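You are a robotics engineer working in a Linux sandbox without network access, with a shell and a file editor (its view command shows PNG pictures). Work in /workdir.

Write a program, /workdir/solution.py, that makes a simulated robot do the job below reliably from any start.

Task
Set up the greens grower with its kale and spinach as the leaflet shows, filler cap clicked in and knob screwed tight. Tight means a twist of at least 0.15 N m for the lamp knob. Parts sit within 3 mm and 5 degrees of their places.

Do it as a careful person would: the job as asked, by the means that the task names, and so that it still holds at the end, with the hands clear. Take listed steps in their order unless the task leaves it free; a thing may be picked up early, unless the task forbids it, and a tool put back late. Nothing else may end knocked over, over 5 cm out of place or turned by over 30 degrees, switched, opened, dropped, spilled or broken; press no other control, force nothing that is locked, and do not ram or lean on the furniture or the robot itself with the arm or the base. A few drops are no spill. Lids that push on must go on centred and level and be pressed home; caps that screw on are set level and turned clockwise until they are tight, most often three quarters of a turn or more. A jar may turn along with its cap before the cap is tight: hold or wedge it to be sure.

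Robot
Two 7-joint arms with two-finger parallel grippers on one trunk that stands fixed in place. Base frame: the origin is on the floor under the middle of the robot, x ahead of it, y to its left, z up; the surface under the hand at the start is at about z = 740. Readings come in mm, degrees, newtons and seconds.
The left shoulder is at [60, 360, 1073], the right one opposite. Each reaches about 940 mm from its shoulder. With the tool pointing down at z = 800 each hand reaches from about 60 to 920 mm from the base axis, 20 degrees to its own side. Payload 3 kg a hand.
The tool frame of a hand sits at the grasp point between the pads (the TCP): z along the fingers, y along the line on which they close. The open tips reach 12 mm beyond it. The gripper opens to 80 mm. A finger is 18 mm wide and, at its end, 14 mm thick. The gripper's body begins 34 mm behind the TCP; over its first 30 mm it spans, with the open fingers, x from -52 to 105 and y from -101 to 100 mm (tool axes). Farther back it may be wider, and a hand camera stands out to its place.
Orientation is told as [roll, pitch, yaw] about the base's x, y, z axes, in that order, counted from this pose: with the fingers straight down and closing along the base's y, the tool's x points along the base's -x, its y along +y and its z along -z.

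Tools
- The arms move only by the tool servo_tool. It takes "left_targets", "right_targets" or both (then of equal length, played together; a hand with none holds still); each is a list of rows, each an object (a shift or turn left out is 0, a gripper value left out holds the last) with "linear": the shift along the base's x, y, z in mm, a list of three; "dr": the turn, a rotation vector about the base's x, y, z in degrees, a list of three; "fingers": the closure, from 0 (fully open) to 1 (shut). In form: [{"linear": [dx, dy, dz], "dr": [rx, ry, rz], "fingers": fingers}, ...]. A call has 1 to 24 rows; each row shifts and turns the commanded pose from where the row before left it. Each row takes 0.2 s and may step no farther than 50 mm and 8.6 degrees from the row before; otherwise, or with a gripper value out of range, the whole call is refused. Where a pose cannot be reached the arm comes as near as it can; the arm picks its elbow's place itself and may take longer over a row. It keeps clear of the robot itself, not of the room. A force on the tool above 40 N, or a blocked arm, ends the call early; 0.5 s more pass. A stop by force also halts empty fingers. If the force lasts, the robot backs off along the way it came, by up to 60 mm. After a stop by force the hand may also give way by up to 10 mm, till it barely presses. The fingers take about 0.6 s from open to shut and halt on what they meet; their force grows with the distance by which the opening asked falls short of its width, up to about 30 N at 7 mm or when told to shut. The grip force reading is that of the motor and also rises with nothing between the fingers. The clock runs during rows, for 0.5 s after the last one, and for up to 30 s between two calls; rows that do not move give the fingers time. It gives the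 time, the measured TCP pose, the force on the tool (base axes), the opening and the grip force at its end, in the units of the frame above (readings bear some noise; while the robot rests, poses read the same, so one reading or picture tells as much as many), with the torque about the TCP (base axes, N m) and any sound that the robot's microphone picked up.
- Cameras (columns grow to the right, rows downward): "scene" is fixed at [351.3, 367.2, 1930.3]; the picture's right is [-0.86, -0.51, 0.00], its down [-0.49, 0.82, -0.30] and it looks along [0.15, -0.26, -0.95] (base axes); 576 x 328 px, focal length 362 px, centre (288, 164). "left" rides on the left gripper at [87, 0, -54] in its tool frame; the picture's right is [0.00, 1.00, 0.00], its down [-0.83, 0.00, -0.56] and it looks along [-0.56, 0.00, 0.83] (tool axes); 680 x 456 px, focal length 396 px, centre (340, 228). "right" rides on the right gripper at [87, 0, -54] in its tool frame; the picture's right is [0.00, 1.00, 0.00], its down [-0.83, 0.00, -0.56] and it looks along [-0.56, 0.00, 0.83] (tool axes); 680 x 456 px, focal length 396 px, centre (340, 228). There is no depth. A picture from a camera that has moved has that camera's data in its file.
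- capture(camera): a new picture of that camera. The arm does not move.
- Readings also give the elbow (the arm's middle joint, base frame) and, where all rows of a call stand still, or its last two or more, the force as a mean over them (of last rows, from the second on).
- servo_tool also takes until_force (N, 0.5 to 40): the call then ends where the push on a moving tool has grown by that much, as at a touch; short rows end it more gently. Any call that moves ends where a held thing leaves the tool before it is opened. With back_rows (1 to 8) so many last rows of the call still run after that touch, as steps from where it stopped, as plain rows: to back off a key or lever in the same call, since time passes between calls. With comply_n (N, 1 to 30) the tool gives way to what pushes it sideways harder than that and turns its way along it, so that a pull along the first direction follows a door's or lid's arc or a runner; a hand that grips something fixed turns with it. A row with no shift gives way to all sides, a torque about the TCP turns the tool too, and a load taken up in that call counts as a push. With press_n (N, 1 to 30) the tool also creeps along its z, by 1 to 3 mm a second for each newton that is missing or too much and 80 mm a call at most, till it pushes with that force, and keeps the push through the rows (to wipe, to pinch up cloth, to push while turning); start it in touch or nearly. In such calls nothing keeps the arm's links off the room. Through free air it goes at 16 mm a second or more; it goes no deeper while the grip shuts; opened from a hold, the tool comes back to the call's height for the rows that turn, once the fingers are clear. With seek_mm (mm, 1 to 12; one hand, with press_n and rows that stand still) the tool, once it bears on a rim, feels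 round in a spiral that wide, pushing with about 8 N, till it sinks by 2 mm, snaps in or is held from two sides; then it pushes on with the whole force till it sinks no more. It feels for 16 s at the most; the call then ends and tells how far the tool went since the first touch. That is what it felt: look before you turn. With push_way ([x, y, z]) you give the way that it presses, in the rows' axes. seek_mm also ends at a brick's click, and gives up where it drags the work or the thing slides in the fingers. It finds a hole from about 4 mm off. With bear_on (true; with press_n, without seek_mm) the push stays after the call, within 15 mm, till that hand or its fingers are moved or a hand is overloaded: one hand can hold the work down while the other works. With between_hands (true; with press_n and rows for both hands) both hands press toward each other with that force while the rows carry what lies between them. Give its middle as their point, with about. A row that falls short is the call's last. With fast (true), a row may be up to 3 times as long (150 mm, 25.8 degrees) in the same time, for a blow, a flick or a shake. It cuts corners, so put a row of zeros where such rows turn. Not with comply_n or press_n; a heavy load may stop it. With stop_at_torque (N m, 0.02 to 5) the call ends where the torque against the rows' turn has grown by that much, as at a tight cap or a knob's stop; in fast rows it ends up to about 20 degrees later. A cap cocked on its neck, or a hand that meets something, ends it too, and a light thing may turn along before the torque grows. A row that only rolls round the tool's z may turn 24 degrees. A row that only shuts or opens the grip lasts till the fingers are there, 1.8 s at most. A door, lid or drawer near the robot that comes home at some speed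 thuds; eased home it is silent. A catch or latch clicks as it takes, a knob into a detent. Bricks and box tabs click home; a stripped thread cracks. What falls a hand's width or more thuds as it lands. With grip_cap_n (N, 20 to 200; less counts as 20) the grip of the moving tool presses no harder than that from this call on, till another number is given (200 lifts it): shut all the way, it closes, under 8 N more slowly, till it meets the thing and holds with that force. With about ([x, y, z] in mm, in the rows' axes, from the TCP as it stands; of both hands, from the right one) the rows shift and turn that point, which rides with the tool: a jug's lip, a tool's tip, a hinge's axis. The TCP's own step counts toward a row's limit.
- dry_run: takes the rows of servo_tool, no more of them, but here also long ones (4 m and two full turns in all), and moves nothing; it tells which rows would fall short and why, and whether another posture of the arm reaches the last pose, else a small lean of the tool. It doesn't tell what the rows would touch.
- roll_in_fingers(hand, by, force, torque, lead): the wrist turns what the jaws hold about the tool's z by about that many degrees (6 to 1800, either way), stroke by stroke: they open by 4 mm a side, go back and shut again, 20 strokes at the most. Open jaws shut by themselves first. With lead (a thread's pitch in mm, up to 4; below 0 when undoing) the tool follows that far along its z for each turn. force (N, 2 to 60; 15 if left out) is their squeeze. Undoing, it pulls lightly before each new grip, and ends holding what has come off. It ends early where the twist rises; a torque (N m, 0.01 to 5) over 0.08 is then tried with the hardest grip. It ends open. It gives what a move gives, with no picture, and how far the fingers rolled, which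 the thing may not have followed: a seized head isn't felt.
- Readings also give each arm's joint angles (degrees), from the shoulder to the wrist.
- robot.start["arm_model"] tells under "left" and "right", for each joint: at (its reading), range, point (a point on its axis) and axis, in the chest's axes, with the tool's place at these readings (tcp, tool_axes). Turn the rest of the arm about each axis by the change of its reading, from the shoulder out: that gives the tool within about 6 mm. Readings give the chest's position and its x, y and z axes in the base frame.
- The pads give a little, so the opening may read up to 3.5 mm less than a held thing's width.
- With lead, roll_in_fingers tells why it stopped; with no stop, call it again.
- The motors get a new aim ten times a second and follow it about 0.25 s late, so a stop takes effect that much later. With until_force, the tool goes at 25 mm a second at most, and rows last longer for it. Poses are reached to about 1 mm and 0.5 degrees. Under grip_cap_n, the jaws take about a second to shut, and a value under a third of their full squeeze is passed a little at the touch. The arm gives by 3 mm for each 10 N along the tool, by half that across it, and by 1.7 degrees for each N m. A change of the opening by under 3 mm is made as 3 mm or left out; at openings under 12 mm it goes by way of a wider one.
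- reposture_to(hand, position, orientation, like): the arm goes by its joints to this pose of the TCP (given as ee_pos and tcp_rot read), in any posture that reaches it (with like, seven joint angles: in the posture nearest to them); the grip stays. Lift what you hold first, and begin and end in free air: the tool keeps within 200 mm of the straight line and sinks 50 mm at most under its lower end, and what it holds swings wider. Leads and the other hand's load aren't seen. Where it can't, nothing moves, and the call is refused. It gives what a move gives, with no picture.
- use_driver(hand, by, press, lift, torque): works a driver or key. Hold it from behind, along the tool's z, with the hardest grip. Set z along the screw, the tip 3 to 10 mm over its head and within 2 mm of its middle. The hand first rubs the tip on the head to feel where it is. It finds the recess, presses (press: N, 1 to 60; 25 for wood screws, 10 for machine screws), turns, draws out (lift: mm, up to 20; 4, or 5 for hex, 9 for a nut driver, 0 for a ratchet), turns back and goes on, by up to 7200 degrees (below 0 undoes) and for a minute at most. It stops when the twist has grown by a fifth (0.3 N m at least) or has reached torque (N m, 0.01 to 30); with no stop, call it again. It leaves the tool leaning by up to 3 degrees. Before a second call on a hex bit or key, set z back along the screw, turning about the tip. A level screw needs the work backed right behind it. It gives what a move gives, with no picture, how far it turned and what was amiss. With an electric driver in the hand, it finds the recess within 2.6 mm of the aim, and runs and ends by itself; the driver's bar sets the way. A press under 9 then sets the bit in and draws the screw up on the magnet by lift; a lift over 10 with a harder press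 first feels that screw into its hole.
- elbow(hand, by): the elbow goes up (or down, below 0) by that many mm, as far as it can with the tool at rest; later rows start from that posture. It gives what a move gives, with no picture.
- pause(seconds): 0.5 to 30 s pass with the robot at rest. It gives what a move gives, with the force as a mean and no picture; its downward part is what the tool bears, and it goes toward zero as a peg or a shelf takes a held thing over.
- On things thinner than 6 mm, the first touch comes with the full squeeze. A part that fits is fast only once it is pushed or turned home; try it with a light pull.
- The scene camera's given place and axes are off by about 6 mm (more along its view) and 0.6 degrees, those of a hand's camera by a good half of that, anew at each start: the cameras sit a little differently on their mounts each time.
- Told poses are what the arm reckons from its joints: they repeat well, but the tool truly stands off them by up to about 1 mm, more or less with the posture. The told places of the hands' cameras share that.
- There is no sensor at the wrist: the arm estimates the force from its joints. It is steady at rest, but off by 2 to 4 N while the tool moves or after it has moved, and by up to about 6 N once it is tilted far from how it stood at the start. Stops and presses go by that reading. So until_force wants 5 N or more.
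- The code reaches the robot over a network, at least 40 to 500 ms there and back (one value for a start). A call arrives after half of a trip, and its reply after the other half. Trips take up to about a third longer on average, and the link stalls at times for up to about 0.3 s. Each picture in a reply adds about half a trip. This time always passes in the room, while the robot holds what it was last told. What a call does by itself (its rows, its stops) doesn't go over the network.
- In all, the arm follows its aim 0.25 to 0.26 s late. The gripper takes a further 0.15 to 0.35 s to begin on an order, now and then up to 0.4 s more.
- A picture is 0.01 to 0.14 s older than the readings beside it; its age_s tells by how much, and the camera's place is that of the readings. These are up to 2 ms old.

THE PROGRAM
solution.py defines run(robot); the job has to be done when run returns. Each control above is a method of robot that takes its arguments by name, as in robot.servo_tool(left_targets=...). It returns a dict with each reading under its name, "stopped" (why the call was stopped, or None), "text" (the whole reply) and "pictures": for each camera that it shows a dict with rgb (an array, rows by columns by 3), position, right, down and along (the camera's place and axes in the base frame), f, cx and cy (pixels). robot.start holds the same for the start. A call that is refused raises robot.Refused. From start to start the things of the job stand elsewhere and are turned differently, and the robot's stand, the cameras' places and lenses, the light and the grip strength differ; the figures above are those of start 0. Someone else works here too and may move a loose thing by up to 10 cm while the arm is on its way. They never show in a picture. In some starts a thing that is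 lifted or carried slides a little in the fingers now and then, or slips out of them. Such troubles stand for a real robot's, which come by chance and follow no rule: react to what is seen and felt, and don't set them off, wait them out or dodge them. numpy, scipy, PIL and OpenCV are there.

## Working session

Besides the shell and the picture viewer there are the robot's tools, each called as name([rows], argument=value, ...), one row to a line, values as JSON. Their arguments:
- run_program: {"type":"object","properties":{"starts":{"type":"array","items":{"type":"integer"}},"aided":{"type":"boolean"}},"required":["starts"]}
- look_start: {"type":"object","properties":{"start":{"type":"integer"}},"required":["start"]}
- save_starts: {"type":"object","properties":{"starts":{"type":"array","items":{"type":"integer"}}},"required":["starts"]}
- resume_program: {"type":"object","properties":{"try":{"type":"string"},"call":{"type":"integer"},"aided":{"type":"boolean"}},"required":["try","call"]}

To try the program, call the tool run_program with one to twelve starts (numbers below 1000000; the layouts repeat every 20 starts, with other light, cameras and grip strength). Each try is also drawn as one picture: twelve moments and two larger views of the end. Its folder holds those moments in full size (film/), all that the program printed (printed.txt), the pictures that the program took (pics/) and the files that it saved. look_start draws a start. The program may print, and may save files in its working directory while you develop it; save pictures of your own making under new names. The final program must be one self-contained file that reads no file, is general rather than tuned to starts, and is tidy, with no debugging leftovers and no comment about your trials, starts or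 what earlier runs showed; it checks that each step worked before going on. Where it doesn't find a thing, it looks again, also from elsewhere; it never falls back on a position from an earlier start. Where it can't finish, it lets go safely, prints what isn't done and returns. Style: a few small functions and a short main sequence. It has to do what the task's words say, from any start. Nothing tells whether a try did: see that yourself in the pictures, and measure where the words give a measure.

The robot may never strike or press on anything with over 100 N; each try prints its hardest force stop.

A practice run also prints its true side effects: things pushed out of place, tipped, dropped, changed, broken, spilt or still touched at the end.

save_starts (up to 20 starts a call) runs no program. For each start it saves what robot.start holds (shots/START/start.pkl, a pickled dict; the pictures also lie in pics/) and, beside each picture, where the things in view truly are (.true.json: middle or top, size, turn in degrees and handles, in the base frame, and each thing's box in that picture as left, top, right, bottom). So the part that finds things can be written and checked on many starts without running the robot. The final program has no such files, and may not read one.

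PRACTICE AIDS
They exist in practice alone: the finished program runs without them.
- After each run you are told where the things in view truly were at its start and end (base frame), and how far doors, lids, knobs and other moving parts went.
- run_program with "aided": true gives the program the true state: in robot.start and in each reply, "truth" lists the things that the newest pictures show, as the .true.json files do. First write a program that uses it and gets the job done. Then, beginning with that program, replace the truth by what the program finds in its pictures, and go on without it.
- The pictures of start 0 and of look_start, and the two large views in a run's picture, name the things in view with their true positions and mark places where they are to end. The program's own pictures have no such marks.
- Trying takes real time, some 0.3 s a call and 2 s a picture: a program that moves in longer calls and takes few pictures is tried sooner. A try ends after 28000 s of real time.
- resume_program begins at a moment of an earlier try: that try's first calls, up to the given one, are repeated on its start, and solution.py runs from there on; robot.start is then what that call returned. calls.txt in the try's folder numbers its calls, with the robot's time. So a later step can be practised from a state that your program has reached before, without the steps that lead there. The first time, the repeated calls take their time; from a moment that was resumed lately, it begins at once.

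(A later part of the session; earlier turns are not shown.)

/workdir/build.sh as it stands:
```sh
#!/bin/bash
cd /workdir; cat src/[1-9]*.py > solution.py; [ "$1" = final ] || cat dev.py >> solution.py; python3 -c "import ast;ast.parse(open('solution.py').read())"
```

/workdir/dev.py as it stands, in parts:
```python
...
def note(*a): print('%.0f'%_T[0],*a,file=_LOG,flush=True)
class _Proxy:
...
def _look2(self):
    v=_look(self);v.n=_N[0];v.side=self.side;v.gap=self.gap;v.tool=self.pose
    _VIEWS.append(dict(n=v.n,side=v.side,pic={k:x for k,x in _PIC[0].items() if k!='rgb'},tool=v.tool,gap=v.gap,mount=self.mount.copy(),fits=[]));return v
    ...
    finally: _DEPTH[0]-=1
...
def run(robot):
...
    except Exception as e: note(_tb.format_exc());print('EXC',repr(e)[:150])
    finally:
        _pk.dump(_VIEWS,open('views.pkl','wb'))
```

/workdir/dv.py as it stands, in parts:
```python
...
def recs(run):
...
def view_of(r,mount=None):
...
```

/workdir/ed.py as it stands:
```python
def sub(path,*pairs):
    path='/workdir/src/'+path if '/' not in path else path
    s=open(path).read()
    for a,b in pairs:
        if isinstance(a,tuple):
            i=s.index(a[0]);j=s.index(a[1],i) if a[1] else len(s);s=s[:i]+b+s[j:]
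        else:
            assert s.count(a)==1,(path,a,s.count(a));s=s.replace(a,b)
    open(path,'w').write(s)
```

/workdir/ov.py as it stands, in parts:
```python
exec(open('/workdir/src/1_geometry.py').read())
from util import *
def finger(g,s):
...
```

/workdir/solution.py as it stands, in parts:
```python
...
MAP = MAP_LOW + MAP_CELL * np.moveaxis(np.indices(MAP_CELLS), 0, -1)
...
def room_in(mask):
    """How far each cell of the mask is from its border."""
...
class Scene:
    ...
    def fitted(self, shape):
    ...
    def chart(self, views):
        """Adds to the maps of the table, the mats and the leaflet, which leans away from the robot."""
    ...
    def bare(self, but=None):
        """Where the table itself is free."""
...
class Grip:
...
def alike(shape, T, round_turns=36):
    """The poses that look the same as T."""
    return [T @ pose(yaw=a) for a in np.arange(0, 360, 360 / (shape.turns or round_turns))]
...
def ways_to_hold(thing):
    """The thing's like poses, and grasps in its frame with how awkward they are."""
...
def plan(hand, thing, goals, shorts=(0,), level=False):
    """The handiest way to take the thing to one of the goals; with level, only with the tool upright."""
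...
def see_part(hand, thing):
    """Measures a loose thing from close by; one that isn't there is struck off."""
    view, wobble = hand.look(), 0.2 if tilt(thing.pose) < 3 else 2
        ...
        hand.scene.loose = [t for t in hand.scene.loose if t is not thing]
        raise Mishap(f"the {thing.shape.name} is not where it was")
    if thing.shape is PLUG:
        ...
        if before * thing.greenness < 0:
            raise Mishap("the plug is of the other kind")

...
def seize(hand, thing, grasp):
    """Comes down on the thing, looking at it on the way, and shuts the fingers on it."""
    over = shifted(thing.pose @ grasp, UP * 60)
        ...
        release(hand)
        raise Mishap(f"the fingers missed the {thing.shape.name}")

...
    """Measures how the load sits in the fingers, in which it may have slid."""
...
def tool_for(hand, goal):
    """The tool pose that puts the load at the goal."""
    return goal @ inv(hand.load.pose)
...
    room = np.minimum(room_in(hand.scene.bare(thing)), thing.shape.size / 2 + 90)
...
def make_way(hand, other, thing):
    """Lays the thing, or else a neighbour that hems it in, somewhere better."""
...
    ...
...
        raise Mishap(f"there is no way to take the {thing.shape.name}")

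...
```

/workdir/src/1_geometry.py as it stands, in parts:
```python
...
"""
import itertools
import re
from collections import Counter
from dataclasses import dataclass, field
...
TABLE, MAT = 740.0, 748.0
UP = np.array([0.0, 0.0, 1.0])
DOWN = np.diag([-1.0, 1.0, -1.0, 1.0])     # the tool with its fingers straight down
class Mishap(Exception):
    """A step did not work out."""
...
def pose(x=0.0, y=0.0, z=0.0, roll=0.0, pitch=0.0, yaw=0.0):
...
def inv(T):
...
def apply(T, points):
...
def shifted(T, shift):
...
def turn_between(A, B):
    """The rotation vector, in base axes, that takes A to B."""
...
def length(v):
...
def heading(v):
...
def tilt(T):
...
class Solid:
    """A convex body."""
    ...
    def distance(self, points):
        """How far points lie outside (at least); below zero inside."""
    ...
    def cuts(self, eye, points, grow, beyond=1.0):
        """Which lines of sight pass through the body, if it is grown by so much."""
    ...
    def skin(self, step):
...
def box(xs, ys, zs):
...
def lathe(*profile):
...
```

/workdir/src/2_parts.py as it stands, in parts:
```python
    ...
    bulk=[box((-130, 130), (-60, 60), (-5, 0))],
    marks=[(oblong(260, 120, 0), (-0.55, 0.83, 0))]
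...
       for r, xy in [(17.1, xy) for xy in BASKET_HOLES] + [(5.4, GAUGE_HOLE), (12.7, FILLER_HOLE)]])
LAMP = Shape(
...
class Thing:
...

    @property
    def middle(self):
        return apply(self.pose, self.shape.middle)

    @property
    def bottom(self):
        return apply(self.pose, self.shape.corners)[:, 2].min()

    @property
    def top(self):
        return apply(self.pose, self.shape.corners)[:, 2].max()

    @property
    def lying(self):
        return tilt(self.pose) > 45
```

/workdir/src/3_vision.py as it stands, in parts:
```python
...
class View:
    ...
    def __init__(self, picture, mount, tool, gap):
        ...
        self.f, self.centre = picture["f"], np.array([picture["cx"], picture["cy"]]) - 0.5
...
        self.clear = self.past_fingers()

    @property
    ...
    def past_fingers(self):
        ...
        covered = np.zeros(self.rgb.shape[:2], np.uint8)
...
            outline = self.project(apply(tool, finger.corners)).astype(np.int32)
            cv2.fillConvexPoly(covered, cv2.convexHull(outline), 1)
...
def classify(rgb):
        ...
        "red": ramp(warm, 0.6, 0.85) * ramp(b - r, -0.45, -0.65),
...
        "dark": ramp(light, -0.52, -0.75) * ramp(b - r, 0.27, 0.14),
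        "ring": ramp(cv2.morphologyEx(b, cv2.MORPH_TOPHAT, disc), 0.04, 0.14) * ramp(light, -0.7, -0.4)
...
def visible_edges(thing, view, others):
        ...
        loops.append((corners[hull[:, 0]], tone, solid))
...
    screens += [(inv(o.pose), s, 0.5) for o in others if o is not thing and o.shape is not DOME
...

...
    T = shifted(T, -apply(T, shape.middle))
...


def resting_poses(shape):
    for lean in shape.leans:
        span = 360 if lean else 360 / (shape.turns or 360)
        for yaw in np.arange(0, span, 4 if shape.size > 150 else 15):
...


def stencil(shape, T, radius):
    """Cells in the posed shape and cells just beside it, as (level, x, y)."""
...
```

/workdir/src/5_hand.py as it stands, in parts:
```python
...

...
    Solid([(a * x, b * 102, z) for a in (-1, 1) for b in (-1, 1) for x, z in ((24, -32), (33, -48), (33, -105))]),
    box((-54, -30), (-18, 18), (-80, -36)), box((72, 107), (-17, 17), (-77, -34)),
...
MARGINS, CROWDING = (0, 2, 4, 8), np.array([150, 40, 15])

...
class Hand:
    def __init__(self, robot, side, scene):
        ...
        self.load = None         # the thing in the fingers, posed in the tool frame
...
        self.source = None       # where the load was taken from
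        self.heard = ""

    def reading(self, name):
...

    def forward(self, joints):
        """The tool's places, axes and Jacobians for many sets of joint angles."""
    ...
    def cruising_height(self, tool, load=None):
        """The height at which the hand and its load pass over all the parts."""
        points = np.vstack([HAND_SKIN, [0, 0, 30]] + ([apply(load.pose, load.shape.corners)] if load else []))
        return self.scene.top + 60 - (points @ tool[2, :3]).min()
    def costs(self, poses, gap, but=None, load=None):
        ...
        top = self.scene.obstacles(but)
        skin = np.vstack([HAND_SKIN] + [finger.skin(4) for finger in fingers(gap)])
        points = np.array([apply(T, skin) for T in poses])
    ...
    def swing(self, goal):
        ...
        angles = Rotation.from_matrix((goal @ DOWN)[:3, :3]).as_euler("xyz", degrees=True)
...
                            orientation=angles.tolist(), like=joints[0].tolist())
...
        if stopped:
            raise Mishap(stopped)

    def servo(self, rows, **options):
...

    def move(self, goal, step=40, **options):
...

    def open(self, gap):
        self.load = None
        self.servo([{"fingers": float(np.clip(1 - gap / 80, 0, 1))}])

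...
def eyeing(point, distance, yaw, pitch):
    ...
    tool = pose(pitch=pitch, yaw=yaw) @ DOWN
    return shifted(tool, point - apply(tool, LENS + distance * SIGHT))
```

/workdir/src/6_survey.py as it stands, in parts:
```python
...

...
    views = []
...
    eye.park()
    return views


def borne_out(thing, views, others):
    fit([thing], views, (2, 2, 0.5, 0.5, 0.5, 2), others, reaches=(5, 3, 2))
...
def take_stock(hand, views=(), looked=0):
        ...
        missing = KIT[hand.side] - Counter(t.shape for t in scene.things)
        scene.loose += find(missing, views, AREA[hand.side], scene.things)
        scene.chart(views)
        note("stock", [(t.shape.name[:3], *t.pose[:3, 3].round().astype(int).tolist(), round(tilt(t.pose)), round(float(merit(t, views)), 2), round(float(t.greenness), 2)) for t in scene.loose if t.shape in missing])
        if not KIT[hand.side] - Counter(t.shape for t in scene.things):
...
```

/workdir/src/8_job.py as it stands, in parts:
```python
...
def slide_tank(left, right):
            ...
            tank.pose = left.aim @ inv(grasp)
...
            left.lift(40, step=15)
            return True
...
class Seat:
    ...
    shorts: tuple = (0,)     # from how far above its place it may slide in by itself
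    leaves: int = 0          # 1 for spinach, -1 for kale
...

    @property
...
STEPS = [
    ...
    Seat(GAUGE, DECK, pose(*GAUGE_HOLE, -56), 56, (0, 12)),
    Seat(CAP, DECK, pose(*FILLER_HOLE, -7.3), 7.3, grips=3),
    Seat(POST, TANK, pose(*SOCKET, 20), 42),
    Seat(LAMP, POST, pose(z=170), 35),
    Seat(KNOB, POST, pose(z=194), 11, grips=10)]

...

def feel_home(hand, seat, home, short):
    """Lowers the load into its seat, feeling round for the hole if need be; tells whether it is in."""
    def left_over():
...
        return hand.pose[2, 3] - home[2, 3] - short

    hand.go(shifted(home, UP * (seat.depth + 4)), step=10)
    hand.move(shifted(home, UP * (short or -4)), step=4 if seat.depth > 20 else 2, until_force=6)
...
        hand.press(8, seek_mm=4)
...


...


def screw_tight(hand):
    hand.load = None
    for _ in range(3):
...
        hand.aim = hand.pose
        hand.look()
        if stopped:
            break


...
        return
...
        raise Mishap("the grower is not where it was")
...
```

```bash
cd /workdir; python3 - <<'E'
from ed import sub
sub('2_parts.py',
('''    marks=[(circle(r, 0, *xy), ANY)
           for r, xy in''','''    marks=[(oblong(260, 120, 0), (-0.55, 0.83, 0))]
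    + [(circle(r, 0, *xy), ANY)
       for r, xy in'''))
sub('3_vision.py',
("        self.mount, self.tool, self.fingers = mount, tool, fingers(gap)\n        self.colours = None\n        self.clear = self.past_fingers()\n",
 "        self.mount, self.colours = mount, None\n        self.screens = [(tool, finger) for finger in fingers(gap)]\n        self.clear = self.past_fingers()\n"),
("        for finger in self.fingers:\n            outline = self.project(apply(self.tool, finger.corners))","        for tool, finger in self.screens:\n            outline = self.project(apply(tool, finger.corners))"),
("screens = [(inv(view.tool), s, 2.5) for s in view.fingers]","screens = [(inv(T), s, 2.5) for T, s in view.screens]"),
('''        "dark": ramp(''','''        "soil": ramp(warm, 0.08, 0.18) * ramp(light, -2.1, -1.8),
        "dark": ramp('''))
sub('5_hand.py',
(("HAND_BODY = ","MARGINS"),'''HAND_BODY = [
    Solid([(a * x, b * 102, z) for a in (-1, 1) for b in (-1, 1) for x, z in ((24, -32), (33, -48), (33, -105))]),
    box((-54, -30), (-18, 18), (-80, -36)), box((72, 107), (-17, 17), (-77, -34)),
    box((30, 80), (-9, 9), (-92, -53)), lathe((50, -105), (90, -120), (90, -160), (60, -260))]
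HAND_SKIN = np.vstack([solid.skin(step) for solid, step in zip(HAND_BODY, (10, 10, 8, 10, 18))])
'''),
("np.vstack([HAND_BODY, [0, 0, 30]]","np.vstack([HAND_SKIN, [0, 0, 30]]"),
("np.vstack([HAND_BODY] + [finger","np.vstack([HAND_SKIN] + [finger"),
("        self.source = None       # where the load was taken from\n",
 "        self.width = 0           # of what the fingers are to hold\n        self.source = None       # where the load was taken from\n        self.heard = \"\"\n"),
('''        self.reply = self.robot.reposture_to(hand=self.side, position=goal[:3, 3].tolist(),
                                             orientation=angles.tolist(), like=joints[0].tolist())
        self.aim = goal
        if self.reply["stopped"]:
            self.aim = self.pose
            raise Mishap(self.reply["stopped"])

    def servo(self, rows, **options):
        self.reply = self.robot.servo_tool(**{f"{self.side}_targets": rows}, **options)
        return self.reply["stopped"]
''','''        stopped = self.call(self.robot.reposture_to, hand=self.side, position=goal[:3, 3].tolist(),
                            orientation=angles.tolist(), like=joints[0].tolist())
        self.aim = self.pose if stopped else goal
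        if stopped:
            raise Mishap(stopped)

    def servo(self, rows, **options):
        return self.call(self.robot.servo_tool, **{f"{self.side}_targets": rows}, **options)
'''),
('''    def forward(self, joints):''','''    @property
    def holds(self):
        return max(self.width - 5, 1.5) < self.gap < self.width + 2.5

    def call(self, control, **arguments):
        """Uses one of the robot's controls; returns why it stopped, if it did."""
        try:
            self.reply = control(**arguments)
        except self.robot.Refused as refusal:
            raise Mishap(f"the robot refused: {refusal}") from None
        self.heard += self.reply["text"].partition("heard")[2]
        if self.load and self.gap < self.width - 5:
            name, self.load, self.aim = self.load.shape.name, None, self.pose
            raise Mishap(f"the {name} slipped out")
        return self.reply["stopped"]

    def forward(self, joints):'''),
('''    def open(self, gap):
        self.servo(''','''    def open(self, gap):
        self.load = None
        self.servo('''))
sub('6_survey.py',
('''def borne_out(''','''def watch(eye, hand, point):
    """Two views by one hand's camera of what the other hand holds over the point."""
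    body = [(hand.pose, solid) for solid in HAND_BODY + fingers(hand.gap)]
    arm = np.linspace(hand.pose[:3, 3], apply(hand.pose, [0, 0, -300]), 4)
    yaws = np.arange(0, 360, 15)
    goals = [eyeing(point, 400, yaw, -8) for yaw in yaws]
    cost = eye.postures(goals)[1]
    for i, goal in enumerate(goals):
        lens = apply(inv(hand.pose) @ goal, LENS)
        hidden = any(solid.cuts(lens, apply(inv(hand.pose), [point]), 10)[0] for _, solid in body)
        room = length(arm - apply(goal, [0, 0, -120])).min()
        cost[i] += 1000 * hidden + 5 * max(0, 330 - room) + length((goal - eye.aim)[:3, 3]) / 10
    views = []
    while len(views) < 2 and cost.min() < 1000:
        best = cost.argmin()
        note("watch", yaws[best], cost[best])
        cost[abs(np.sin(np.radians(yaws - yaws[best]))) < 0.8] = np.inf
        eye.travel(goals[best])
        views.append(eye.look())
        views[-1].screens += body
    eye.park()
    return views


def borne_out('''),
('''        scene.loose += find(missing, views, AREA[hand.side], scene.things)
        scene.chart(views)
''','''        scene.loose += find(missing, views, AREA[hand.side], scene.things)
        scene.chart(views)
'''))
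sub('5_hand.py',("apply(tool, np.array([87, 0, -54]) + distance * np.array([-0.56, 0, 0.83]))","apply(tool, LENS + distance * SIGHT)"),
("MARGINS, CROWDING =","LENS, SIGHT = np.array([[87, 0, -54], [-0.56, 0, 0.83]])\nMARGINS, CROWDING ="))
E
cat > src/7_handling.py <<'E'


# ---------------------------------------------------------------- taking and putting down

@dataclass
class Grip:
    top: tuple            # where the tool's centre goes when it comes from above, in the part's frame
    side: tuple = None    # the same for the part lying with its x down
    yaws: tuple = (0,)    # 0 closes along the part's y
    force: float = 200


GRIPS = {
    TANK: Grip((0, -58, 58)), DECK: Grip((0, -34, 14), yaws=(0, 180)), LAMP: Grip((0, 0, 25.5), yaws=(0, 180)),
    PUMP: Grip((0, 0, 35), (-4, 0, 22), yaws=(90,)), POST: Grip((0, 0, 152), (-2.5, 0, 128)),
    BASKET: Grip((0, 0, 56), (-3, 0, 47)), PLUG: Grip((0, 0, 49), (-4, 0, 41), force=20),
    DOME: Grip((0, 0, 16), (-2, 0, 14), force=20), GAUGE: Grip((0, 0, 70), (-6, 0, 64)),
    CAP: Grip((0, 0, 21.5), (-2, 0, 19)), KNOB: Grip((0, 0, 17), (-2, 0, 15))}
SLACK = 10     # how much wider than a part the fingers open


@dataclass
class Plan:
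    cost: float = np.inf
    thing: Thing = None
    start: np.ndarray = None     # the thing's pose, turned to suit the grasp
    grasp: np.ndarray = None     # the tool in the thing's frame
    goal: np.ndarray = None      # the thing's pose at the end
    short: float = 0             # how far above the goal the fingers have to let go


def alike(shape, T, round_turns=36):
    """The poses that look the same as T."""
    return [T @ pose(yaw=a) for a in np.arange(0, 360, 360 / (shape.turns or round_turns))]


def width_at(shape, grasp):
    """How wide the shape is between the fingers."""
    x, y, z = apply(inv(grasp), shape.skin).T
    return 2 * abs(y[(abs(x) < 7) & (abs(y) < 40) & (abs(z) < 10)]).max()


def ways_to_hold(thing):
    """The thing's like poses, and grasps in its frame with how awkward they are."""
    grip, shape = GRIPS[thing.shape], thing.shape
    if thing.lying and grip.side:
        under = heading(-thing.pose[2, :3])
        side = pose(yaw=round(under / 90) * 90 if shape.turns else under) @ pose(*grip.side)
        starts = [thing.pose]
        grasps = [(side @ pose(pitch=-lean) @ pose(yaw=yaw) @ DOWN, lean - 56)
                  for lean in (56, 62, 68, 78, 88) for yaw in (0, 180)]
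    else:
        starts = alike(shape, thing.pose)
        grasps = [(shifted(pose(*grip.top, yaw=yaw, pitch=lean), UP * rise) @ DOWN, 3 * abs(lean))
                  for lean, rise in ((0, 0), (14, 1.5), (-14, 1.5), (26, 2.5), (-26, 2.5)) for yaw in grip.yaws]
    return starts, [pair for pair in grasps if shape.distance(apply(pair[0], HAND_SKIN)).min() > 5]


def plan(hand, thing, goals, shorts=(0,), level=False):
    """The handiest way to take the thing to one of the goals; with level, only with the tool upright."""
    best = Plan()
    starts, grasps = ways_to_hold(thing)
    for grasp, awkward in grasps:
        if awkward >= best.cost or level and grasp[2, 2] > -0.99:
            break
        gap = width_at(thing.shape, grasp) + SLACK
        take = awkward + hand.costs([T @ grasp for T in starts], gap, thing)
        for short in shorts:
            if take.min() + short < best.cost:
                put = short + hand.costs([shifted(T, UP * short) @ grasp for T in goals], gap, thing,
                                         Thing(thing.shape, inv(grasp)))
                if take.min() + put.min() < best.cost:
                    best = Plan(take.min() + put.min(), thing, starts[take.argmin()], grasp,
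                                goals[put.argmin()], short)
    return best


def see_part(hand, thing):
    """Measures a loose thing from close by; one that isn't there is struck off."""
    view, wobble = hand.look(), 0.2 if tilt(thing.pose) < 3 else 2
    fit([thing], [view], (4, 4, 0.6, wobble, wobble, 4), hand.scene.things, reaches=(12, 8, 5, 3, 2))
    if thing.support < 0.45 or merit(thing, [view]) < 0.2:
        hand.scene.loose = [t for t in hand.scene.loose if t is not thing]
        raise Mishap(f"the {thing.shape.name} is not where it was")
    if thing.shape is PLUG:
        before, thing.greenness = thing.greenness, greenness(thing, [view]) + thing.greenness / 4
        if before * thing.greenness < 0:
            raise Mishap("the plug is of the other kind")


def release(hand):
    hand.open(hand.width + SLACK)


def seize(hand, thing, grasp):
    """Comes down on the thing, looking at it on the way, and shuts the fingers on it."""
    over = shifted(thing.pose @ grasp, UP * 60)
    hand.travel(over)
    hand.width = width_at(thing.shape, grasp)
    release(hand)
    hand.go(over)
    see_part(hand, thing)
    hand.go(shifted(thing.pose @ grasp, UP * 30))
    hand.go(thing.pose @ grasp, step=6, until_force=8)
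    hand.shut(GRIPS[thing.shape].force)
    if not hand.holds:
        release(hand)
        raise Mishap(f"the fingers missed the {thing.shape.name}")


def pick(hand, way):
    thing = way.thing
    thing.pose = way.start
    seize(hand, thing, way.grasp)
    held = inv(hand.pose) @ thing.pose
    held[1, 3] -= apply(held, way.grasp[:3, 3])[1]
    hand.scene.loose.remove(thing)
    hand.load, hand.source = Thing(thing.shape, held, greenness=thing.greenness), thing.pose
    hand.lift(30, step=12)


def see_load(hand, views):
    """Measures how the load sits in the fingers, in which it may have slid."""
    shape, tool, tries = hand.load.shape, hand.pose, []
    droop = 2 if shape in (DECK, LAMP) else 0.5
    for slid, turned in [(0, 0), *itertools.product((0, 4, 8), (0, -8, 8))]:
        load = Thing(shape, shifted(tool @ pose(pitch=turned) @ hand.load.pose, -UP * slid))
        doubt = (3, 1, 3, droop, 5, 1) if tries else (1.5, 1, len(views) ** 2 * 0.3, droop, 0.5, 0.7)
        fit([load], views, doubt, hand.scene.grower, reaches=(12, 8, 5, 3, 2), axes=tool[:3, :3])
        tries.append(load)
        if tries[0].support > 0.7:
            break
    load = max(tries, key=lambda one: one.support)
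    if load.support < max(0.65, tries[0].support + 0.2):
        load = tries[0]
    else:
        note("SLID", shape.name, apply(inv(tool), load.middle) - hand.load.middle, turn_between(hand.load.pose, inv(tool) @ load.pose))
    if load.support > 0.4:
        hand.load.pose = inv(tool) @ load.pose
    return Thing(shape, tool @ hand.load.pose)


def tool_for(hand, goal):
    """The tool pose that puts the load at the goal."""
    return goal @ inv(hand.load.pose)


def put_down(hand, goal):
    hand.travel(tool_for(hand, goal))
    if tilt(hand.load.pose) > 150:
        see_load(hand, [hand.look()])
    hand.go(shifted(tool_for(hand, goal), UP * 25))
    hand.move(shifted(tool_for(hand, goal), -UP), step=4, until_force=5)
    hand.scene.loose.append(Thing(hand.load.shape, goal, greenness=hand.load.greenness))
    release(hand)
    hand.lift(40, step=15)


def set_aside(hand, thing, owner, lean):
    """Lays the thing, at that lean, on a roomy spot where its owner takes it easily; tells whether it could."""
    room = np.minimum(room_in(hand.scene.bare(thing)), thing.shape.size / 2 + 90)
    handy = room - abs(length(MAP - owner.shoulder[:2]) - 560) / 5 - length(MAP - thing.middle[:2]) / 50
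    handy[(room < thing.shape.size / 2 + 25) | (length(MAP - hand.shoulder[:2]) > 760)] = -np.inf
    spot = MAP[np.unravel_index(handy.argmax(), handy.shape)]
    rest = resting(thing.shape, lean, heading(-thing.pose[2, :3]) * thing.lying, TABLE)
    yaws = heading(owner.shoulder[:2] - spot) + (np.arange(-60, 61, 20) if lean else np.arange(0, 360, 20))
    way = plan(hand, thing, [pose(*spot, yaw=yaw) @ rest for yaw in yaws])
    if np.isinf(handy.max()) or np.isinf(way.cost):
        return False
    note("aside", thing.shape.name, lean, spot)
    pick(hand, way)
    put_down(hand, way.goal)
    return True


def make_way(hand, other, thing):
    """Lays the thing, or else a neighbour that hems it in, somewhere better."""
    def lean_of(one):
        return max(one.shape.leans) * one.lying

    if thing.lying and thing.shape not in (GAUGE, POST) and set_aside(hand, thing, hand, 0):
        return
    near = [t for t in hand.scene.loose if t.lying or t.shape is not GAUGE]
    near = sorted(near, key=lambda t: length(t.middle - thing.middle))[:4]
    if any(set_aside(hand, t, hand, lean_of(t)) for t in near if length(t.middle - thing.middle) < 80):
        return
    hand.park()
    if not set_aside(other, thing, hand, lean_of(thing)):
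        raise Mishap(f"there is no way to take the {thing.shape.name}")
E
python3 - <<'E'
from ed import sub
sub('3_vision.py',(("def resting_poses(shape):","def stencil"),'''def resting(shape, lean, under, floor):
    """The shape with its middle over the origin, leaning towards its own heading under."""
    T = pose(pitch=lean) @ pose(yaw=-under)
    T = shifted(T, -apply(T, shape.middle))
    return shifted(T, UP * (floor - apply(T, shape.corners)[:, 2].min()))


def resting_poses(shape):
    for lean in shape.leans:
        span = 360 if lean else 360 / (shape.turns or 360)
        for yaw in np.arange(0, span, 4 if shape.size > 150 else 15):
            yield pose(yaw=yaw) @ resting(shape, lean, 0, (TABLE + MAT) / 2)


'''))
sub('8_job.py',
("            release(left, TANK)\n","            release(left)\n"),
(("def feel_home(",None),'''def feel_home(hand, seat, home, short):
    """Lowers the load into its seat, feeling round for the hole if need be; tells whether it is in."""
    def left_over():
        note("depth", seat.name, (hand.pose[:3, 3] - home[:3, 3]).round(2))
        return hand.pose[2, 3] - home[2, 3] - short

    hand.go(shifted(home, UP * (seat.depth + 4)), step=10)
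    hand.move(shifted(home, UP * (short or -4)), step=4 if seat.depth > 20 else 2, until_force=6)
    if left_over() > seat.grips + 2.5 and seat.shape is not PLUG:
        hand.press(8, seek_mm=4)
    return left_over() < seat.grips + 3


def click_in(hand):
    for force in (26, 30):
        if not re.search("snap|click", hand.heard):
            hand.press(force, 2)
    if not re.search("snap|click", hand.heard):
        raise Mishap("the filler cap did not click in")


def screw_tight(hand):
    hand.load = None
    for _ in range(3):
        stopped = hand.call(hand.robot.roll_in_fingers, hand=hand.side, by=1200, force=25, torque=0.22, lead=1.0)
        hand.aim = hand.pose
        hand.look()
        if stopped:
            break


def observe(hand, other, seat):
    """Measures the load and, where it is in view, its seat."""
    scene, sideways = hand.scene, tilt(hand.load.pose) < 150
    host = scene.fitted(seat.on)
    views = watch(other, hand, (host.pose @ seat.place)[:3, 3] + UP * seat.depth) if sideways else [hand.look()]
    if not views:
        return
    load = see_load(hand, views)
    if seat.shape is not DECK and not see_grower(scene, views, 3, load):
        raise Mishap("the grower is not where it was")
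    if host is not scene.base:
        see_fitted(scene, host, views, load)


def insert(hand, other, seat, way):
    """Sets the load into its seat and lets go."""
    host = hand.scene.fitted(seat.on)
    place = inv(host.pose) @ way.goal

    def home():
        return tool_for(hand, host.pose @ place)

    hand.travel(shifted(home(), UP * (seat.depth + 30)))
    if tilt(hand.load.pose) > 150:
        observe(hand, other, seat)
    for _ in range(3):
        hand.go(shifted(home(), UP * (seat.depth + 22)))
        observe(hand, other, seat)
        hand.heard = ""
        if feel_home(hand, seat, home(), way.short):
            break
        hand.lift(seat.depth + 8, step=10)
    else:
        raise Mishap(f"the {seat.name} does not go in")
    if seat.shape is CAP:
        click_in(hand)
    if seat.shape is KNOB:
        screw_tight(hand)
    release(hand)
    hand.lift(50, step=20)


def seated(scene, seat, views):
    """Tells whether the views show a part in the seat, and if so adds it to the grower."""
    due = scene.fitted(seat.on).pose @ seat.place
    part = Thing(seat.shape, due)
    if seat.shape is PLUG:
        face = grid_in((-7, -7, 50), (7, 7, 50), 2)
        shares = [colour_share(part, views, colour, face) for colour in ("soil", "green", "purple")]
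        note("plant", np.round(shares, 2))
        good = sum(shares) > 0.6
    else:
        fit([part], views, (3, 3, 3, 4, 4, 4), scene.grower, reaches=(10, 7, 5, 3, 2))
        off, askew = length(part.middle - apply(due, seat.shape.middle)), tilt(inv(due) @ part.pose)
        note("seated", seat.name, round(off, 2), round(askew, 1), round(part.support, 2), round(colour_share(part, views), 2))
        good = part.support > 0.5 and off < 2.8 and askew < 4.5
    if good:
        scene.grower.append(part if seat.shape is POST else Thing(seat.shape, due))
    return good


def recover(hand, seat):
    """Puts back what the hand holds and looks everything over again; tells whether the seat is filled."""
    if hand.load:
        put_down(hand, hand.source)
    views = find_grower(hand)
    if seated(hand.scene, seat, views):
        return True
    take_stock(hand, views)
    return False


def install(hand, other, seat):
    """Fits one part, with new attempts after a mishap."""
    scene, trouble = hand.scene, None
    for _ in range(7):
        try:
            other.park()
            if trouble and recover(hand, seat):
                return
            trouble = None
            if seat.shape in (DECK, POST):
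                see_fitted(scene, scene.fitted(TANK), find_grower(hand))
            way, parts = choose(hand, seat)
            if np.isinf(way.cost):
                make_way(hand, other, parts[0])
                continue
            pick(hand, way)
            insert(hand, other, seat, way)
            if tilt(hand.aim) > 150 and seated(scene, seat, [hand.look()]):
                return
            raise Mishap(f"the {seat.name} is not seen in its place")
        except Mishap as mishap:
            trouble = mishap
            note("MISHAP", mishap)
    raise trouble or Mishap(f"there is no way to take the {seat.name}")


def prepare(left, right):
    right.park()
    survey_left(left)
    bring_near(left, right)
    left.park()
    survey_right(right)


def withdraw(hand):
    """Lays down what the hand still holds and takes the hand away."""
    try:
        if hand.load:
            put_down(hand, hand.source)
        hand.park()
    except Mishap as mishap:
        print(f"The {hand.side} hand could not be withdrawn: {mishap}.")


def assemble(left, right, todo):
    while todo:
        hands = (left, right) if todo[0].shape in KIT["left"] else (right, left)
        install(*hands, todo[0])
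        todo.pop(0)


def run(robot):
    scene, todo = Scene(), list(STEPS)
    left, right = Hand(robot, "left", scene), Hand(robot, "right", scene)
    try:
        prepare(left, right)
        assemble(left, right, todo)
    except Mishap as mishap:
        print(f"Stopped, as {mishap}. Not fitted: {', '.join(seat.name for seat in todo)}.")
    withdraw(right)
    withdraw(left)
'''),
("    leaves: int = 0          # 1 for spinach, -1 for kale\n","    leaves: int = 0          # 1 for spinach, -1 for kale\n    grips: float = 0         # how far above its place its snap or thread begins\n"),
("-7.3), 7.3)","-7.3), 7.3, grips=3)"),("pose(z=194), 11)","pose(z=194), 11, grips=10)"))
sub('1_geometry.py',("import itertools\n","import itertools\nimport re\n"))
sub('/workdir/dev.py',
("v.n=_N[0];v.side=self.side;v.gap=self.gap","v.n=_N[0];v.side=self.side;v.gap=self.gap;v.tool=self.pose"),
(("_run=run",None),'''_SH={s.name:s for s in (TANK,DECK,LAMP,POST,PUMP,BASKET,PLUG,DOME,GAUGE,CAP,KNOB)}
import io as _io,zlib as _z,base64 as _b
def _dump(h):
    def t(x): return x and (x.shape.name,x.pose,x.support,x.greenness)
    sc=h[0].scene
    return dict(loose=[t(x) for x in sc.loose],grower=[t(x) for x in sc.grower],maps={k:v for k,v in sc.__dict__.items() if k not in('loose','grower')},
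        hands={x.side:{k:(v if k!='reply' else {a:b for a,b in v.items() if a!='pictures'}) for k,v in x.__dict__.items() if k not in('robot','scene','load')} for x in h})
_install=install
def install(hand,other,seat):
    k=[s is seat for s in STEPS].index(True);d=_dump((hand,other));d['k']=k;d['n']=_N[0]
    note('STEP',k,seat.name,'after call',_N[0])
    open('state%02d.z'%k,'wb').write(_z.compress(_pk.dumps(d)))
    return _install(hand,other,seat)
def _resume(robot):
    d=_pk.loads(_z.decompress(_b.b64decode(_STATE)));_N[0]=d['n'];sc=Scene();sc.__dict__.update(d['maps'])
    sc.loose,sc.grower=([Thing(_SH[x[0]],*x[1:]) for x in d[k]] for k in('loose','grower'));H=[]
    for side in('left','right'):
        h=Hand.__new__(Hand);h.__dict__.update(d['hands'][side]);h.robot=robot;h.scene=sc;h.load=None;H.append(h)
    try: assemble(*H,list(STEPS[d['k']:_UPTO]))
    except Mishap as m: print('stopped',m)
    withdraw(H[1]);withdraw(H[0])
_run=run;_STATE=None;_UPTO=99
def run(robot):
    try: (_resume if _STATE else _run)(_Proxy(robot))
    except Exception as e: note(_tb.format_exc());print('EXC',repr(e)[:150])
    finally:
        _pk.dump(_VIEWS,open('views.pkl','wb'))
'''))
E
cat > resume.sh <<'E'
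#!/bin/bash
# usage: resume.sh RUN step [upto]
cd /workdir; ./build.sh; d=$(ls -d runs/$1*|head -1); f=$d/state$(printf %02d $2).z
echo "_STATE='$(base64 -w0 $f)';_UPTO=${3:-99}" >> solution.py; grep "STEP $2 " $d/log.txt; basename $d
E
chmod +x resume.sh; ./build.sh; python3 -m pyflakes solution.py 2>&1 | head; python3 - <<'E'
from dv import *
for s,g in GRIPS.items():
    for lean in (0,90):
        if lean and not g.side: continue
        t=Thing(s,resting(s,lean,0,740));st,gr=ways_to_hold(t);print(s.name,lean,[(a,round(float(width_at(s,G)),1)) for G,a in gr])
for x,y,yaw in [(0, -58, 0), (-128, 0, 90)]: print(width_at(TANK,pose(x,y,58,yaw=yaw,pitch=15)@DOWN))
R=recs('012_start44')
for n in (186,207,228,249,102,123,144,165):
    f=R[n]['fits'][-1];p=Thing(PLUG,f['before']@pose(z=4*(n<180)));v=view_of(R[n]);print(n,[round(float(colour_share(p,[v],c,grid_in((-7,-7,50),(7,7,50),2))),2) for c in ('soil','green','purple')])
E
```

```text
python3.13: No module named pyflakes
tank 0 [(0, 4.0), (42, 4.0)]
deck 0 [(0, 12.0), (0, 12.0), (42, 12.0), (42, 12.0), (42, 12.0), (42, 12.0), (78, 12.0), (78, 12.0)]
lamp 0 [(0, 30.0), (0, 30.0), (42, 30.0), (42, 30.0), (42, 30.0), (42, 30.0), (78, 30.0), (78, 30.0), (78, 30.0), (78, 30.0)]
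pump 0 [(0, 43.0), (42, 43.0), (42, 43.0), (78, 43.0), (78, 43.0)]
pump 90 [(0, 33.2), (0, 33.2), (6, 33.2), (6, 33.2), (12, 33.2), (12, 33.2), (22, 33.2), (22, 33.2), (32, 33.2), (32, 33.2)]
post 0 []
post 90 [(0, 16.0), (6, 16.0), (12, 16.0), (12, 16.0), (22, 16.0), (22, 16.0), (32, 16.0), (32, 16.0)]
basket 0 [(0, 35.6), (42, 35.6), (42, 35.6), (78, 35.6), (78, 35.6)]
basket 90 [(0, 43.6), (0, 43.6), (6, 43.6), (6, 43.6), (12, 43.6), (12, 43.6), (22, 43.6), (22, 43.6), (32, 43.6), (32, 43.6)]
plug 0 [(0, 25.2), (42, 26.0), (42, 26.0), (78, 26.0), (78, 26.0)]
plug 90 [(0, 24.0), (0, 24.0), (6, 24.0), (6, 24.0), (12, 24.0), (12, 24.0), (22, 24.0), (22, 24.0), (32, 24.0), (32, 24.0)]
dome 0 [(0, 44.0), (42, 44.0), (42, 44.0), (78, 44.0), (78, 44.0)]
dome 90 [(0, 44.0), (0, 44.0), (6, 44.0), (6, 44.0), (12, 44.0), (12, 44.0), (22, 44.0), (22, 44.0), (32, 44.0), (32, 44.0)]
gauge 0 [(0, 17.6), (42, 17.6), (42, 17.6), (78, 17.6), (78, 17.6)]
gauge 90 [(0, 17.6), (0, 17.6), (6, 17.6), (6, 17.6), (12, 17.6), (12, 17.6), (22, 17.6), (22, 17.6), (32, 16.7), (32, 16.7)]
filler cap 0 [(0, 33.8), (42, 33.8), (42, 33.8), (78, 33.8), (78, 33.8)]
filler cap 90 [(0, 33.8), (0, 33.8), (6, 33.8), (6, 33.8), (12, 33.8), (12, 33.8), (22, 33.8), (22, 33.8), (32, 33.8), (32, 33.8)]
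knob 0 [(0, 29.4), (42, 29.4), (42, 29.4), (78, 29.4), (78, 29.4)]
knob 90 [(0, 29.4), (0, 29.4), (6, 29.4), (6, 29.4), (12, 29.4), (12, 29.4), (22, 29.4), (22, 29.4), (32, 29.4), (32, 29.4)]
4.0
4.0
186 [0.84, 0.0, 0.43]
207 [0.8, 0.0, 0.49]
228 [0.16, 0.49, 0.0]
249 [0.06, 0.71, 0.0]
102 [0.0, 0.0, 0.0]
123 [0.0, 0.0, 0.0]
144 [0.0, 0.0, 0.0]
165 [0.0, 0.0, 0.0]
```

```bash
cd /workdir; python3 - <<'E'
from ed import sub
sub('7_handling.py',("(-3, 0, 47)","(-3, 0, 42)"))
sub('8_job.py',("sum(shares) > 0.6","sum(shares) > 0.4"))
E
./build.sh; cat > sm.sh <<'E'
#!/bin/bash
# compact summary of runs
for d in /workdir/runs/$1*; do echo "== $(basename $d) $(tail -1 $d/calls.txt|cut -c1-16) step $(grep STEP $d/log.txt|tail -1|cut -d' ' -f3)"; awk '{if($2~/^#/){n=$2}; if($0~/MISHAP|SLID|REFUSED|aside|Error|slide |thud|limit|crack/){$1=n;print}}' $d/log.txt | sed 's/; the commanded.*//;s/stopped in row//;s/{.*STOP//' | cut -c1-${2:-130} | head -${3:-14}; done
E
chmod +x sm.sh
```

```text
(no output)
```

run_program(starts=[44,61,49,50])

```text
start 44: the program ran to its end; ended at 1156 s after 631 calls; force stops 0; side effects: none; picture: runs/013_start44/film.png
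truly, at the start (base frame, mm): grower tank middle [584.0, 53.0, 775.0], turned -8.0 degrees; water pump middle [763.0, -132.0, 771.0], turned -90.0 degrees; planting deck middle [733.0, 404.0, 765.0], turned -93.0 degrees; net basket middle [543.0, -132.0, 774.0], turned -90.0 degrees; kale plug middle [637.0, -135.0, 773.0], turned -55.0 degrees; clear dome middle [691.0, -132.0, 767.0], turned -90.0 degrees; net basket middle [543.0, -204.0, 774.0], turned -90.0 degrees; kale plug middle [624.0, -198.0, 773.0], turned -137.0 degrees; clear dome middle [691.0, -204.0, 767.0], turned -90.0 degrees; net basket middle [542.0, -296.0, 774.0], turned -116.0 degrees; spinach plug middle [626.0, -379.0, 773.0], turned -104.0 degrees; clear dome middle [691.0, -276.0, 767.0], turned -90.0 degrees; net basket middle [508.0, -375.0, 774.0], turned 156.0 degrees; spinach plug middle [639.0, -320.0, 773.0], turned -115.0 degrees; clear dome middle [686.0, -379.0, 767.0], turned -59.0 degrees; water gauge middle [763.0, -348.0, 784.0], turned -90.0 degrees
truly, at the end (base frame, mm): grower tank middle [552.0, 79.0, 775.0], turned 11.0 degrees; planting deck middle [555.0, 61.0, 820.0], turned 11.0 degrees; net basket middle [523.0, 74.0, 801.0], turned -68.0 degrees; clear dome middle [641.0, 96.0, 837.0], turned -92.0 degrees; net basket middle [463.0, 62.0, 801.0], turned -39.0 degrees; kale plug middle [523.0, 74.0, 804.0], turned -99.0 degrees; clear dome middle [524.0, 73.0, 837.0], turned -68.0 degrees; net basket middle [582.0, 85.0, 801.0], turned -76.0 degrees; clear dome middle [582.0, 84.0, 837.0], turned -51.0 degrees; spinach plug middle [582.0, 84.0, 804.0], turned -64.0 degrees; clear dome middle [464.0, 61.0, 837.0], turned -9.0 degrees; water gauge middle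 [484.0, 14.0, 795.0], turned 1.0 degrees; lamp post middle [542.0, 136.0, 863.0], turned -79.0 degrees; lamp hood middle [548.0, 97.0, 941.0], turned 8.0 degrees; filler cap middle [640.0, 44.0, 818.0], turned -9.0 degrees; lamp knob middle [543.0, 134.0, 964.0], turned -82.0 degrees

start 61: the program ran to its end; ended at 698 s after 435 calls; force stops 0; side effects: none; picture: runs/013_start61/film.png
truly, at the start (base frame, mm): grower tank middle [570.0, 8.0, 775.0], turned 177.0 degrees; water pump middle [726.0, -159.0, 771.0], turned -93.0 degrees; planting deck middle [679.0, 342.0, 765.0], turned -94.0 degrees; net basket middle [493.0, -182.0, 774.0], turned -90.0 degrees; kale plug middle [544.0, -315.0, 773.0], turned 11.0 degrees; clear dome middle [641.0, -182.0, 767.0], turned -90.0 degrees; net basket middle [493.0, -254.0, 774.0], turned -90.0 degrees; kale plug middle [578.0, -133.0, 765.0], turned -118.0 degrees; clear dome middle [641.0, -254.0, 767.0], turned -90.0 degrees; net basket middle [493.0, -326.0, 774.0], turned -90.0 degrees; spinach plug middle [494.0, -462.0, 751.0], turned 157.0 degrees; clear dome middle [641.0, -326.0, 767.0], turned -90.0 degrees; net basket middle [412.0, -253.0, 766.0], turned 133.0 degrees; spinach plug middle [567.0, -254.0, 773.0], turned -90.0 degrees; clear dome middle [599.0, -397.0, 767.0], turned 57.0 degrees; water gauge middle [713.0, -398.0, 784.0], turned -90.0 degrees
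truly, at the end (base frame, mm): grower tank middle [570.0, 8.0, 775.0], turned 177.0 degrees; planting deck middle [571.0, 25.0, 820.0], turned 177.0 degrees; net basket middle [660.0, 3.0, 801.0], turned -72.0 degrees; kale plug middle [659.0, 3.0, 804.0], turned 38.0 degrees; clear dome middle [641.0, -182.0, 767.0], turned -90.0 degrees; net basket middle [599.0, 6.0, 801.0], turned -63.0 degrees; kale plug middle [599.0, 5.0, 804.0], turned -110.0 degrees; clear dome middle [641.0, -254.0, 767.0], turned -90.0 degrees; net basket middle [540.0, 10.0, 801.0], turned -53.0 degrees; spinach plug middle [495.0, -460.0, 751.0], turned 180.0 degrees; clear dome middle [641.0, -326.0, 767.0], turned -90.0 degrees; net basket middle [481.0, 13.0, 801.0], turned 147.0 degrees; spinach plug middle [539.0, 11.0, 804.0], turned -62.0 degrees; clear dome middle [599.0, -396.0, 767.0], turned 56.0 degrees; water gauge middle [713.0, -398.0, 784.0], turned -90.0 degrees; lamp post middle [467.0, 360.0, 763.0], turned 12.0 degrees
Stopped, as the robot refused: it found no way there; nothing moved. Not fitted: spinach plug, dome, dome, dome, dome, gauge, filler cap, post, lamp, knob.

start 49: the program ran to its end; ended at 689 s after 472 calls; force stops 0; side effects: none; picture: runs/013_start49/film.png
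truly, at the start (base frame, mm): grower tank middle [592.0, 73.0, 775.0], turned 6.0 degrees; water pump middle [713.0, -132.0, 771.0], turned -90.0 degrees; planting deck middle [680.0, 330.0, 765.0], turned -89.0 degrees; net basket middle [493.0, -132.0, 774.0], turned -90.0 degrees; kale plug middle [567.0, -276.0, 773.0], turned -90.0 degrees; clear dome middle [641.0, -132.0, 767.0], turned -90.0 degrees; net basket middle [493.0, -204.0, 774.0], turned -90.0 degrees; kale plug middle [572.0, -174.0, 773.0], turned 134.0 degrees; clear dome middle [641.0, -204.0, 767.0], turned -90.0 degrees; net basket middle [493.0, -276.0, 774.0], turned -90.0 degrees; spinach plug middle [588.0, -324.0, 773.0], turned -104.0 degrees; clear dome middle [641.0, -276.0, 767.0], turned -90.0 degrees; net basket middle [394.0, -144.0, 766.0], turned -57.0 degrees; spinach plug middle [548.0, -234.0, 773.0], turned -116.0 degrees; clear dome middle [641.0, -348.0, 767.0], turned -90.0 degrees; water gauge middle [713.0, -348.0, 784.0], turned -90.0 degrees
truly, at the end (base frame, mm): grower tank middle [592.0, 73.0, 775.0], turned 6.0 degrees; planting deck middle [595.0, 56.0, 820.0], turned 6.0 degrees; net basket middle [503.0, 65.0, 801.0], turned -74.0 degrees; kale plug middle [562.0, 70.0, 804.0], turned -18.0 degrees; clear dome middle [504.0, 65.0, 837.0], turned -74.0 degrees; net basket middle [562.0, 71.0, 801.0], turned -63.0 degrees; kale plug middle [502.0, 65.0, 804.0], turned 163.0 degrees; clear dome middle [649.0, -74.0, 762.0], turned 104.0 degrees; net basket middle [623.0, 77.0, 801.0], turned -56.0 degrees; spinach plug middle [683.0, 83.0, 804.0], turned -77.0 degrees; clear dome middle [682.0, 83.0, 837.0], turned -78.0 degrees; net basket middle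 [683.0, 83.0, 801.0], turned -62.0 degrees; spinach plug middle [623.0, 76.0, 804.0], turned -84.0 degrees; clear dome middle [623.0, 77.0, 837.0], turned -74.0 degrees; water gauge middle [519.0, 15.0, 795.0], turned -4.0 degrees; lamp post middle [403.0, 320.0, 748.0], turned 6.0 degrees
Stopped, as there is no way to take the post. Not fitted: post, lamp, knob.

start 50: the program ran to its end; ended at 931 s after 617 calls; force stops 0; side effects: none; picture: runs/013_start50/film.png
truly, at the start (base frame, mm): grower tank middle [571.0, 75.0, 775.0], turned 172.0 degrees; water pump middle [763.0, -132.0, 771.0], turned -90.0 degrees; planting deck middle [728.0, 379.0, 765.0], turned -95.0 degrees; net basket middle [543.0, -132.0, 774.0], turned -90.0 degrees; kale plug middle [617.0, -276.0, 773.0], turned -90.0 degrees; clear dome middle [691.0, -132.0, 767.0], turned -90.0 degrees; net basket middle [543.0, -204.0, 774.0], turned -90.0 degrees; kale plug middle [631.0, -113.0, 773.0], turned 175.0 degrees; clear dome middle [691.0, -204.0, 767.0], turned -90.0 degrees; net basket middle [525.0, -299.0, 774.0], turned 68.0 degrees; spinach plug middle [590.0, -360.0, 773.0], turned 143.0 degrees; clear dome middle [691.0, -276.0, 767.0], turned -90.0 degrees; net basket middle [397.0, -256.0, 766.0], turned 8.0 degrees; spinach plug middle [595.0, -193.0, 773.0], turned -129.0 degrees; clear dome middle [691.0, -348.0, 767.0], turned -90.0 degrees; water gauge middle [763.0, -348.0, 784.0], turned -90.0 degrees
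truly, at the end (base frame, mm): grower tank middle [571.0, 75.0, 775.0], turned 172.0 degrees; planting deck middle [574.0, 94.0, 820.0], turned 172.0 degrees; net basket middle [601.0, 72.0, 801.0], turned -87.0 degrees; kale plug middle [661.0, 63.0, 804.0], turned -73.0 degrees; clear dome middle [660.0, 63.0, 837.0], turned -85.0 degrees; net basket middle [661.0, 64.0, 801.0], turned -76.0 degrees; kale plug middle [600.0, 72.0, 804.0], turned 176.0 degrees; clear dome middle [601.0, 72.0, 837.0], turned -148.0 degrees; net basket middle [542.0, 80.0, 801.0], turned 93.0 degrees; spinach plug middle [542.0, 81.0, 804.0], turned 174.0 degrees; clear dome middle [483.0, 87.0, 837.0], turned -68.0 degrees; net basket middle [482.0, 87.0, 801.0], turned 22.0 degrees; spinach plug middle [482.0, 87.0, 804.0], turned -97.0 degrees; clear dome middle [542.0, 80.0, 837.0], turned -87.0 degrees; water gauge middle [658.0, 116.0, 795.0], turned -18.0 degrees; lamp post middle [515.0, 400.0, 763.0], turned -7.0 degrees
Stopped, as the robot refused: it found no way there; nothing moved. Not fitted: post, lamp, knob.
```

```bash
cd /workdir; ./sm.sh 013 150 22
```

```text
== 013_start44 631 1155.9 s rep step 18
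#371 MISHAP the post is not seen in its place
#398 MISHAP there is no way to take the post
#417 MISHAP there is no way to take the post
#436 MISHAP there is no way to take the post
#454 MISHAP the grower is not where it was
#490 MISHAP the grower is not where it was
#526 MISHAP the grower is not where it was
#562 MISHAP the grower is not where it was
#616 SLID knob [-3.65095841 -0.10399949 3.62221856] [ 1.39541366e-02 -5.83701403e+00 9.85926756e-04]
== 013_start49 472 688.7 s repo step 16
#259 #259 repos r  stopped (right hand): the held thing left the tool heard: thud / stopped (right hand): the held thing left the tool
#259 MISHAP the dome slipped out
#296 SLID dome [ 0.49035028 -0.60876021 13.29199822] [0.07756613 0.7497614 0.00373191]
#356 #356 servo l  row 4 (left hand): the held thing left the tool heard: thud
#356 MISHAP the post slipped out
#377 MISHAP there is no way to take the post
#396 MISHAP there is no way to take the post
#415 MISHAP there is no way to take the post
#434 MISHAP there is no way to take the post
#453 MISHAP there is no way to take the post
#472 MISHAP there is no way to take the post
== 013_start50 611 931.1 s repo step 16
#67 MISHAP the deck slipped out
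#364 SLID filler cap [-0.37026511 -0.66420029 1.75610633] [ 0.00118013 -0.69063596 0.01241506]
#391 #391 REFUSED reposture_to it found no way there; nothing moved
#391 MISHAP the robot refused: it found no way there; nothing moved
#429 #429 REFUSED reposture_to it found no way there; nothing moved
#429 MISHAP the robot refused: it found no way there; nothing moved
#463 MISHAP the post slipped out
#495 #495 REFUSED reposture_to it found no way there; nothing moved
#495 MISHAP the robot refused: it found no way there; nothing moved
#533 #533 REFUSED reposture_to it found no way there; nothing moved
#533 MISHAP the robot refused: it found no way there; nothing moved
#571 #571 REFUSED reposture_to it found no way there; nothing moved
#571 MISHAP the robot refused: it found no way there; nothing moved
#609 #609 REFUSED reposture_to it found no way there; nothing moved
#609 MISHAP the robot refused: it found no way there; nothing moved
== 013_start61 428 697.8 s repo step 9
#223 #223 REFUSED reposture_to it found no way there; nothing moved
#223 MISHAP the robot refused: it found no way there; nothing moved
#257 #257 REFUSED reposture_to it found no way there; nothing moved
#257 MISHAP the robot refused: it found no way there; nothing moved
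#291 #291 REFUSED reposture_to it found no way there; nothing moved
#291 MISHAP the robot refused: it found no way there; nothing moved
#325 #325 REFUSED reposture_to it found no way there; nothing moved
#325 MISHAP the robot refused: it found no way there; nothing moved
#359 #359 REFUSED reposture_to it found no way there; nothing moved
#359 MISHAP the robot refused: it found no way there; nothing moved
#393 #393 REFUSED reposture_to it found no way there; nothing moved
#393 MISHAP the robot refused: it found no way there; nothing moved
#427 #427 REFUSED reposture_to it found no way there; nothing moved
#427 MISHAP the robot refused: it found no way there; nothing moved
```

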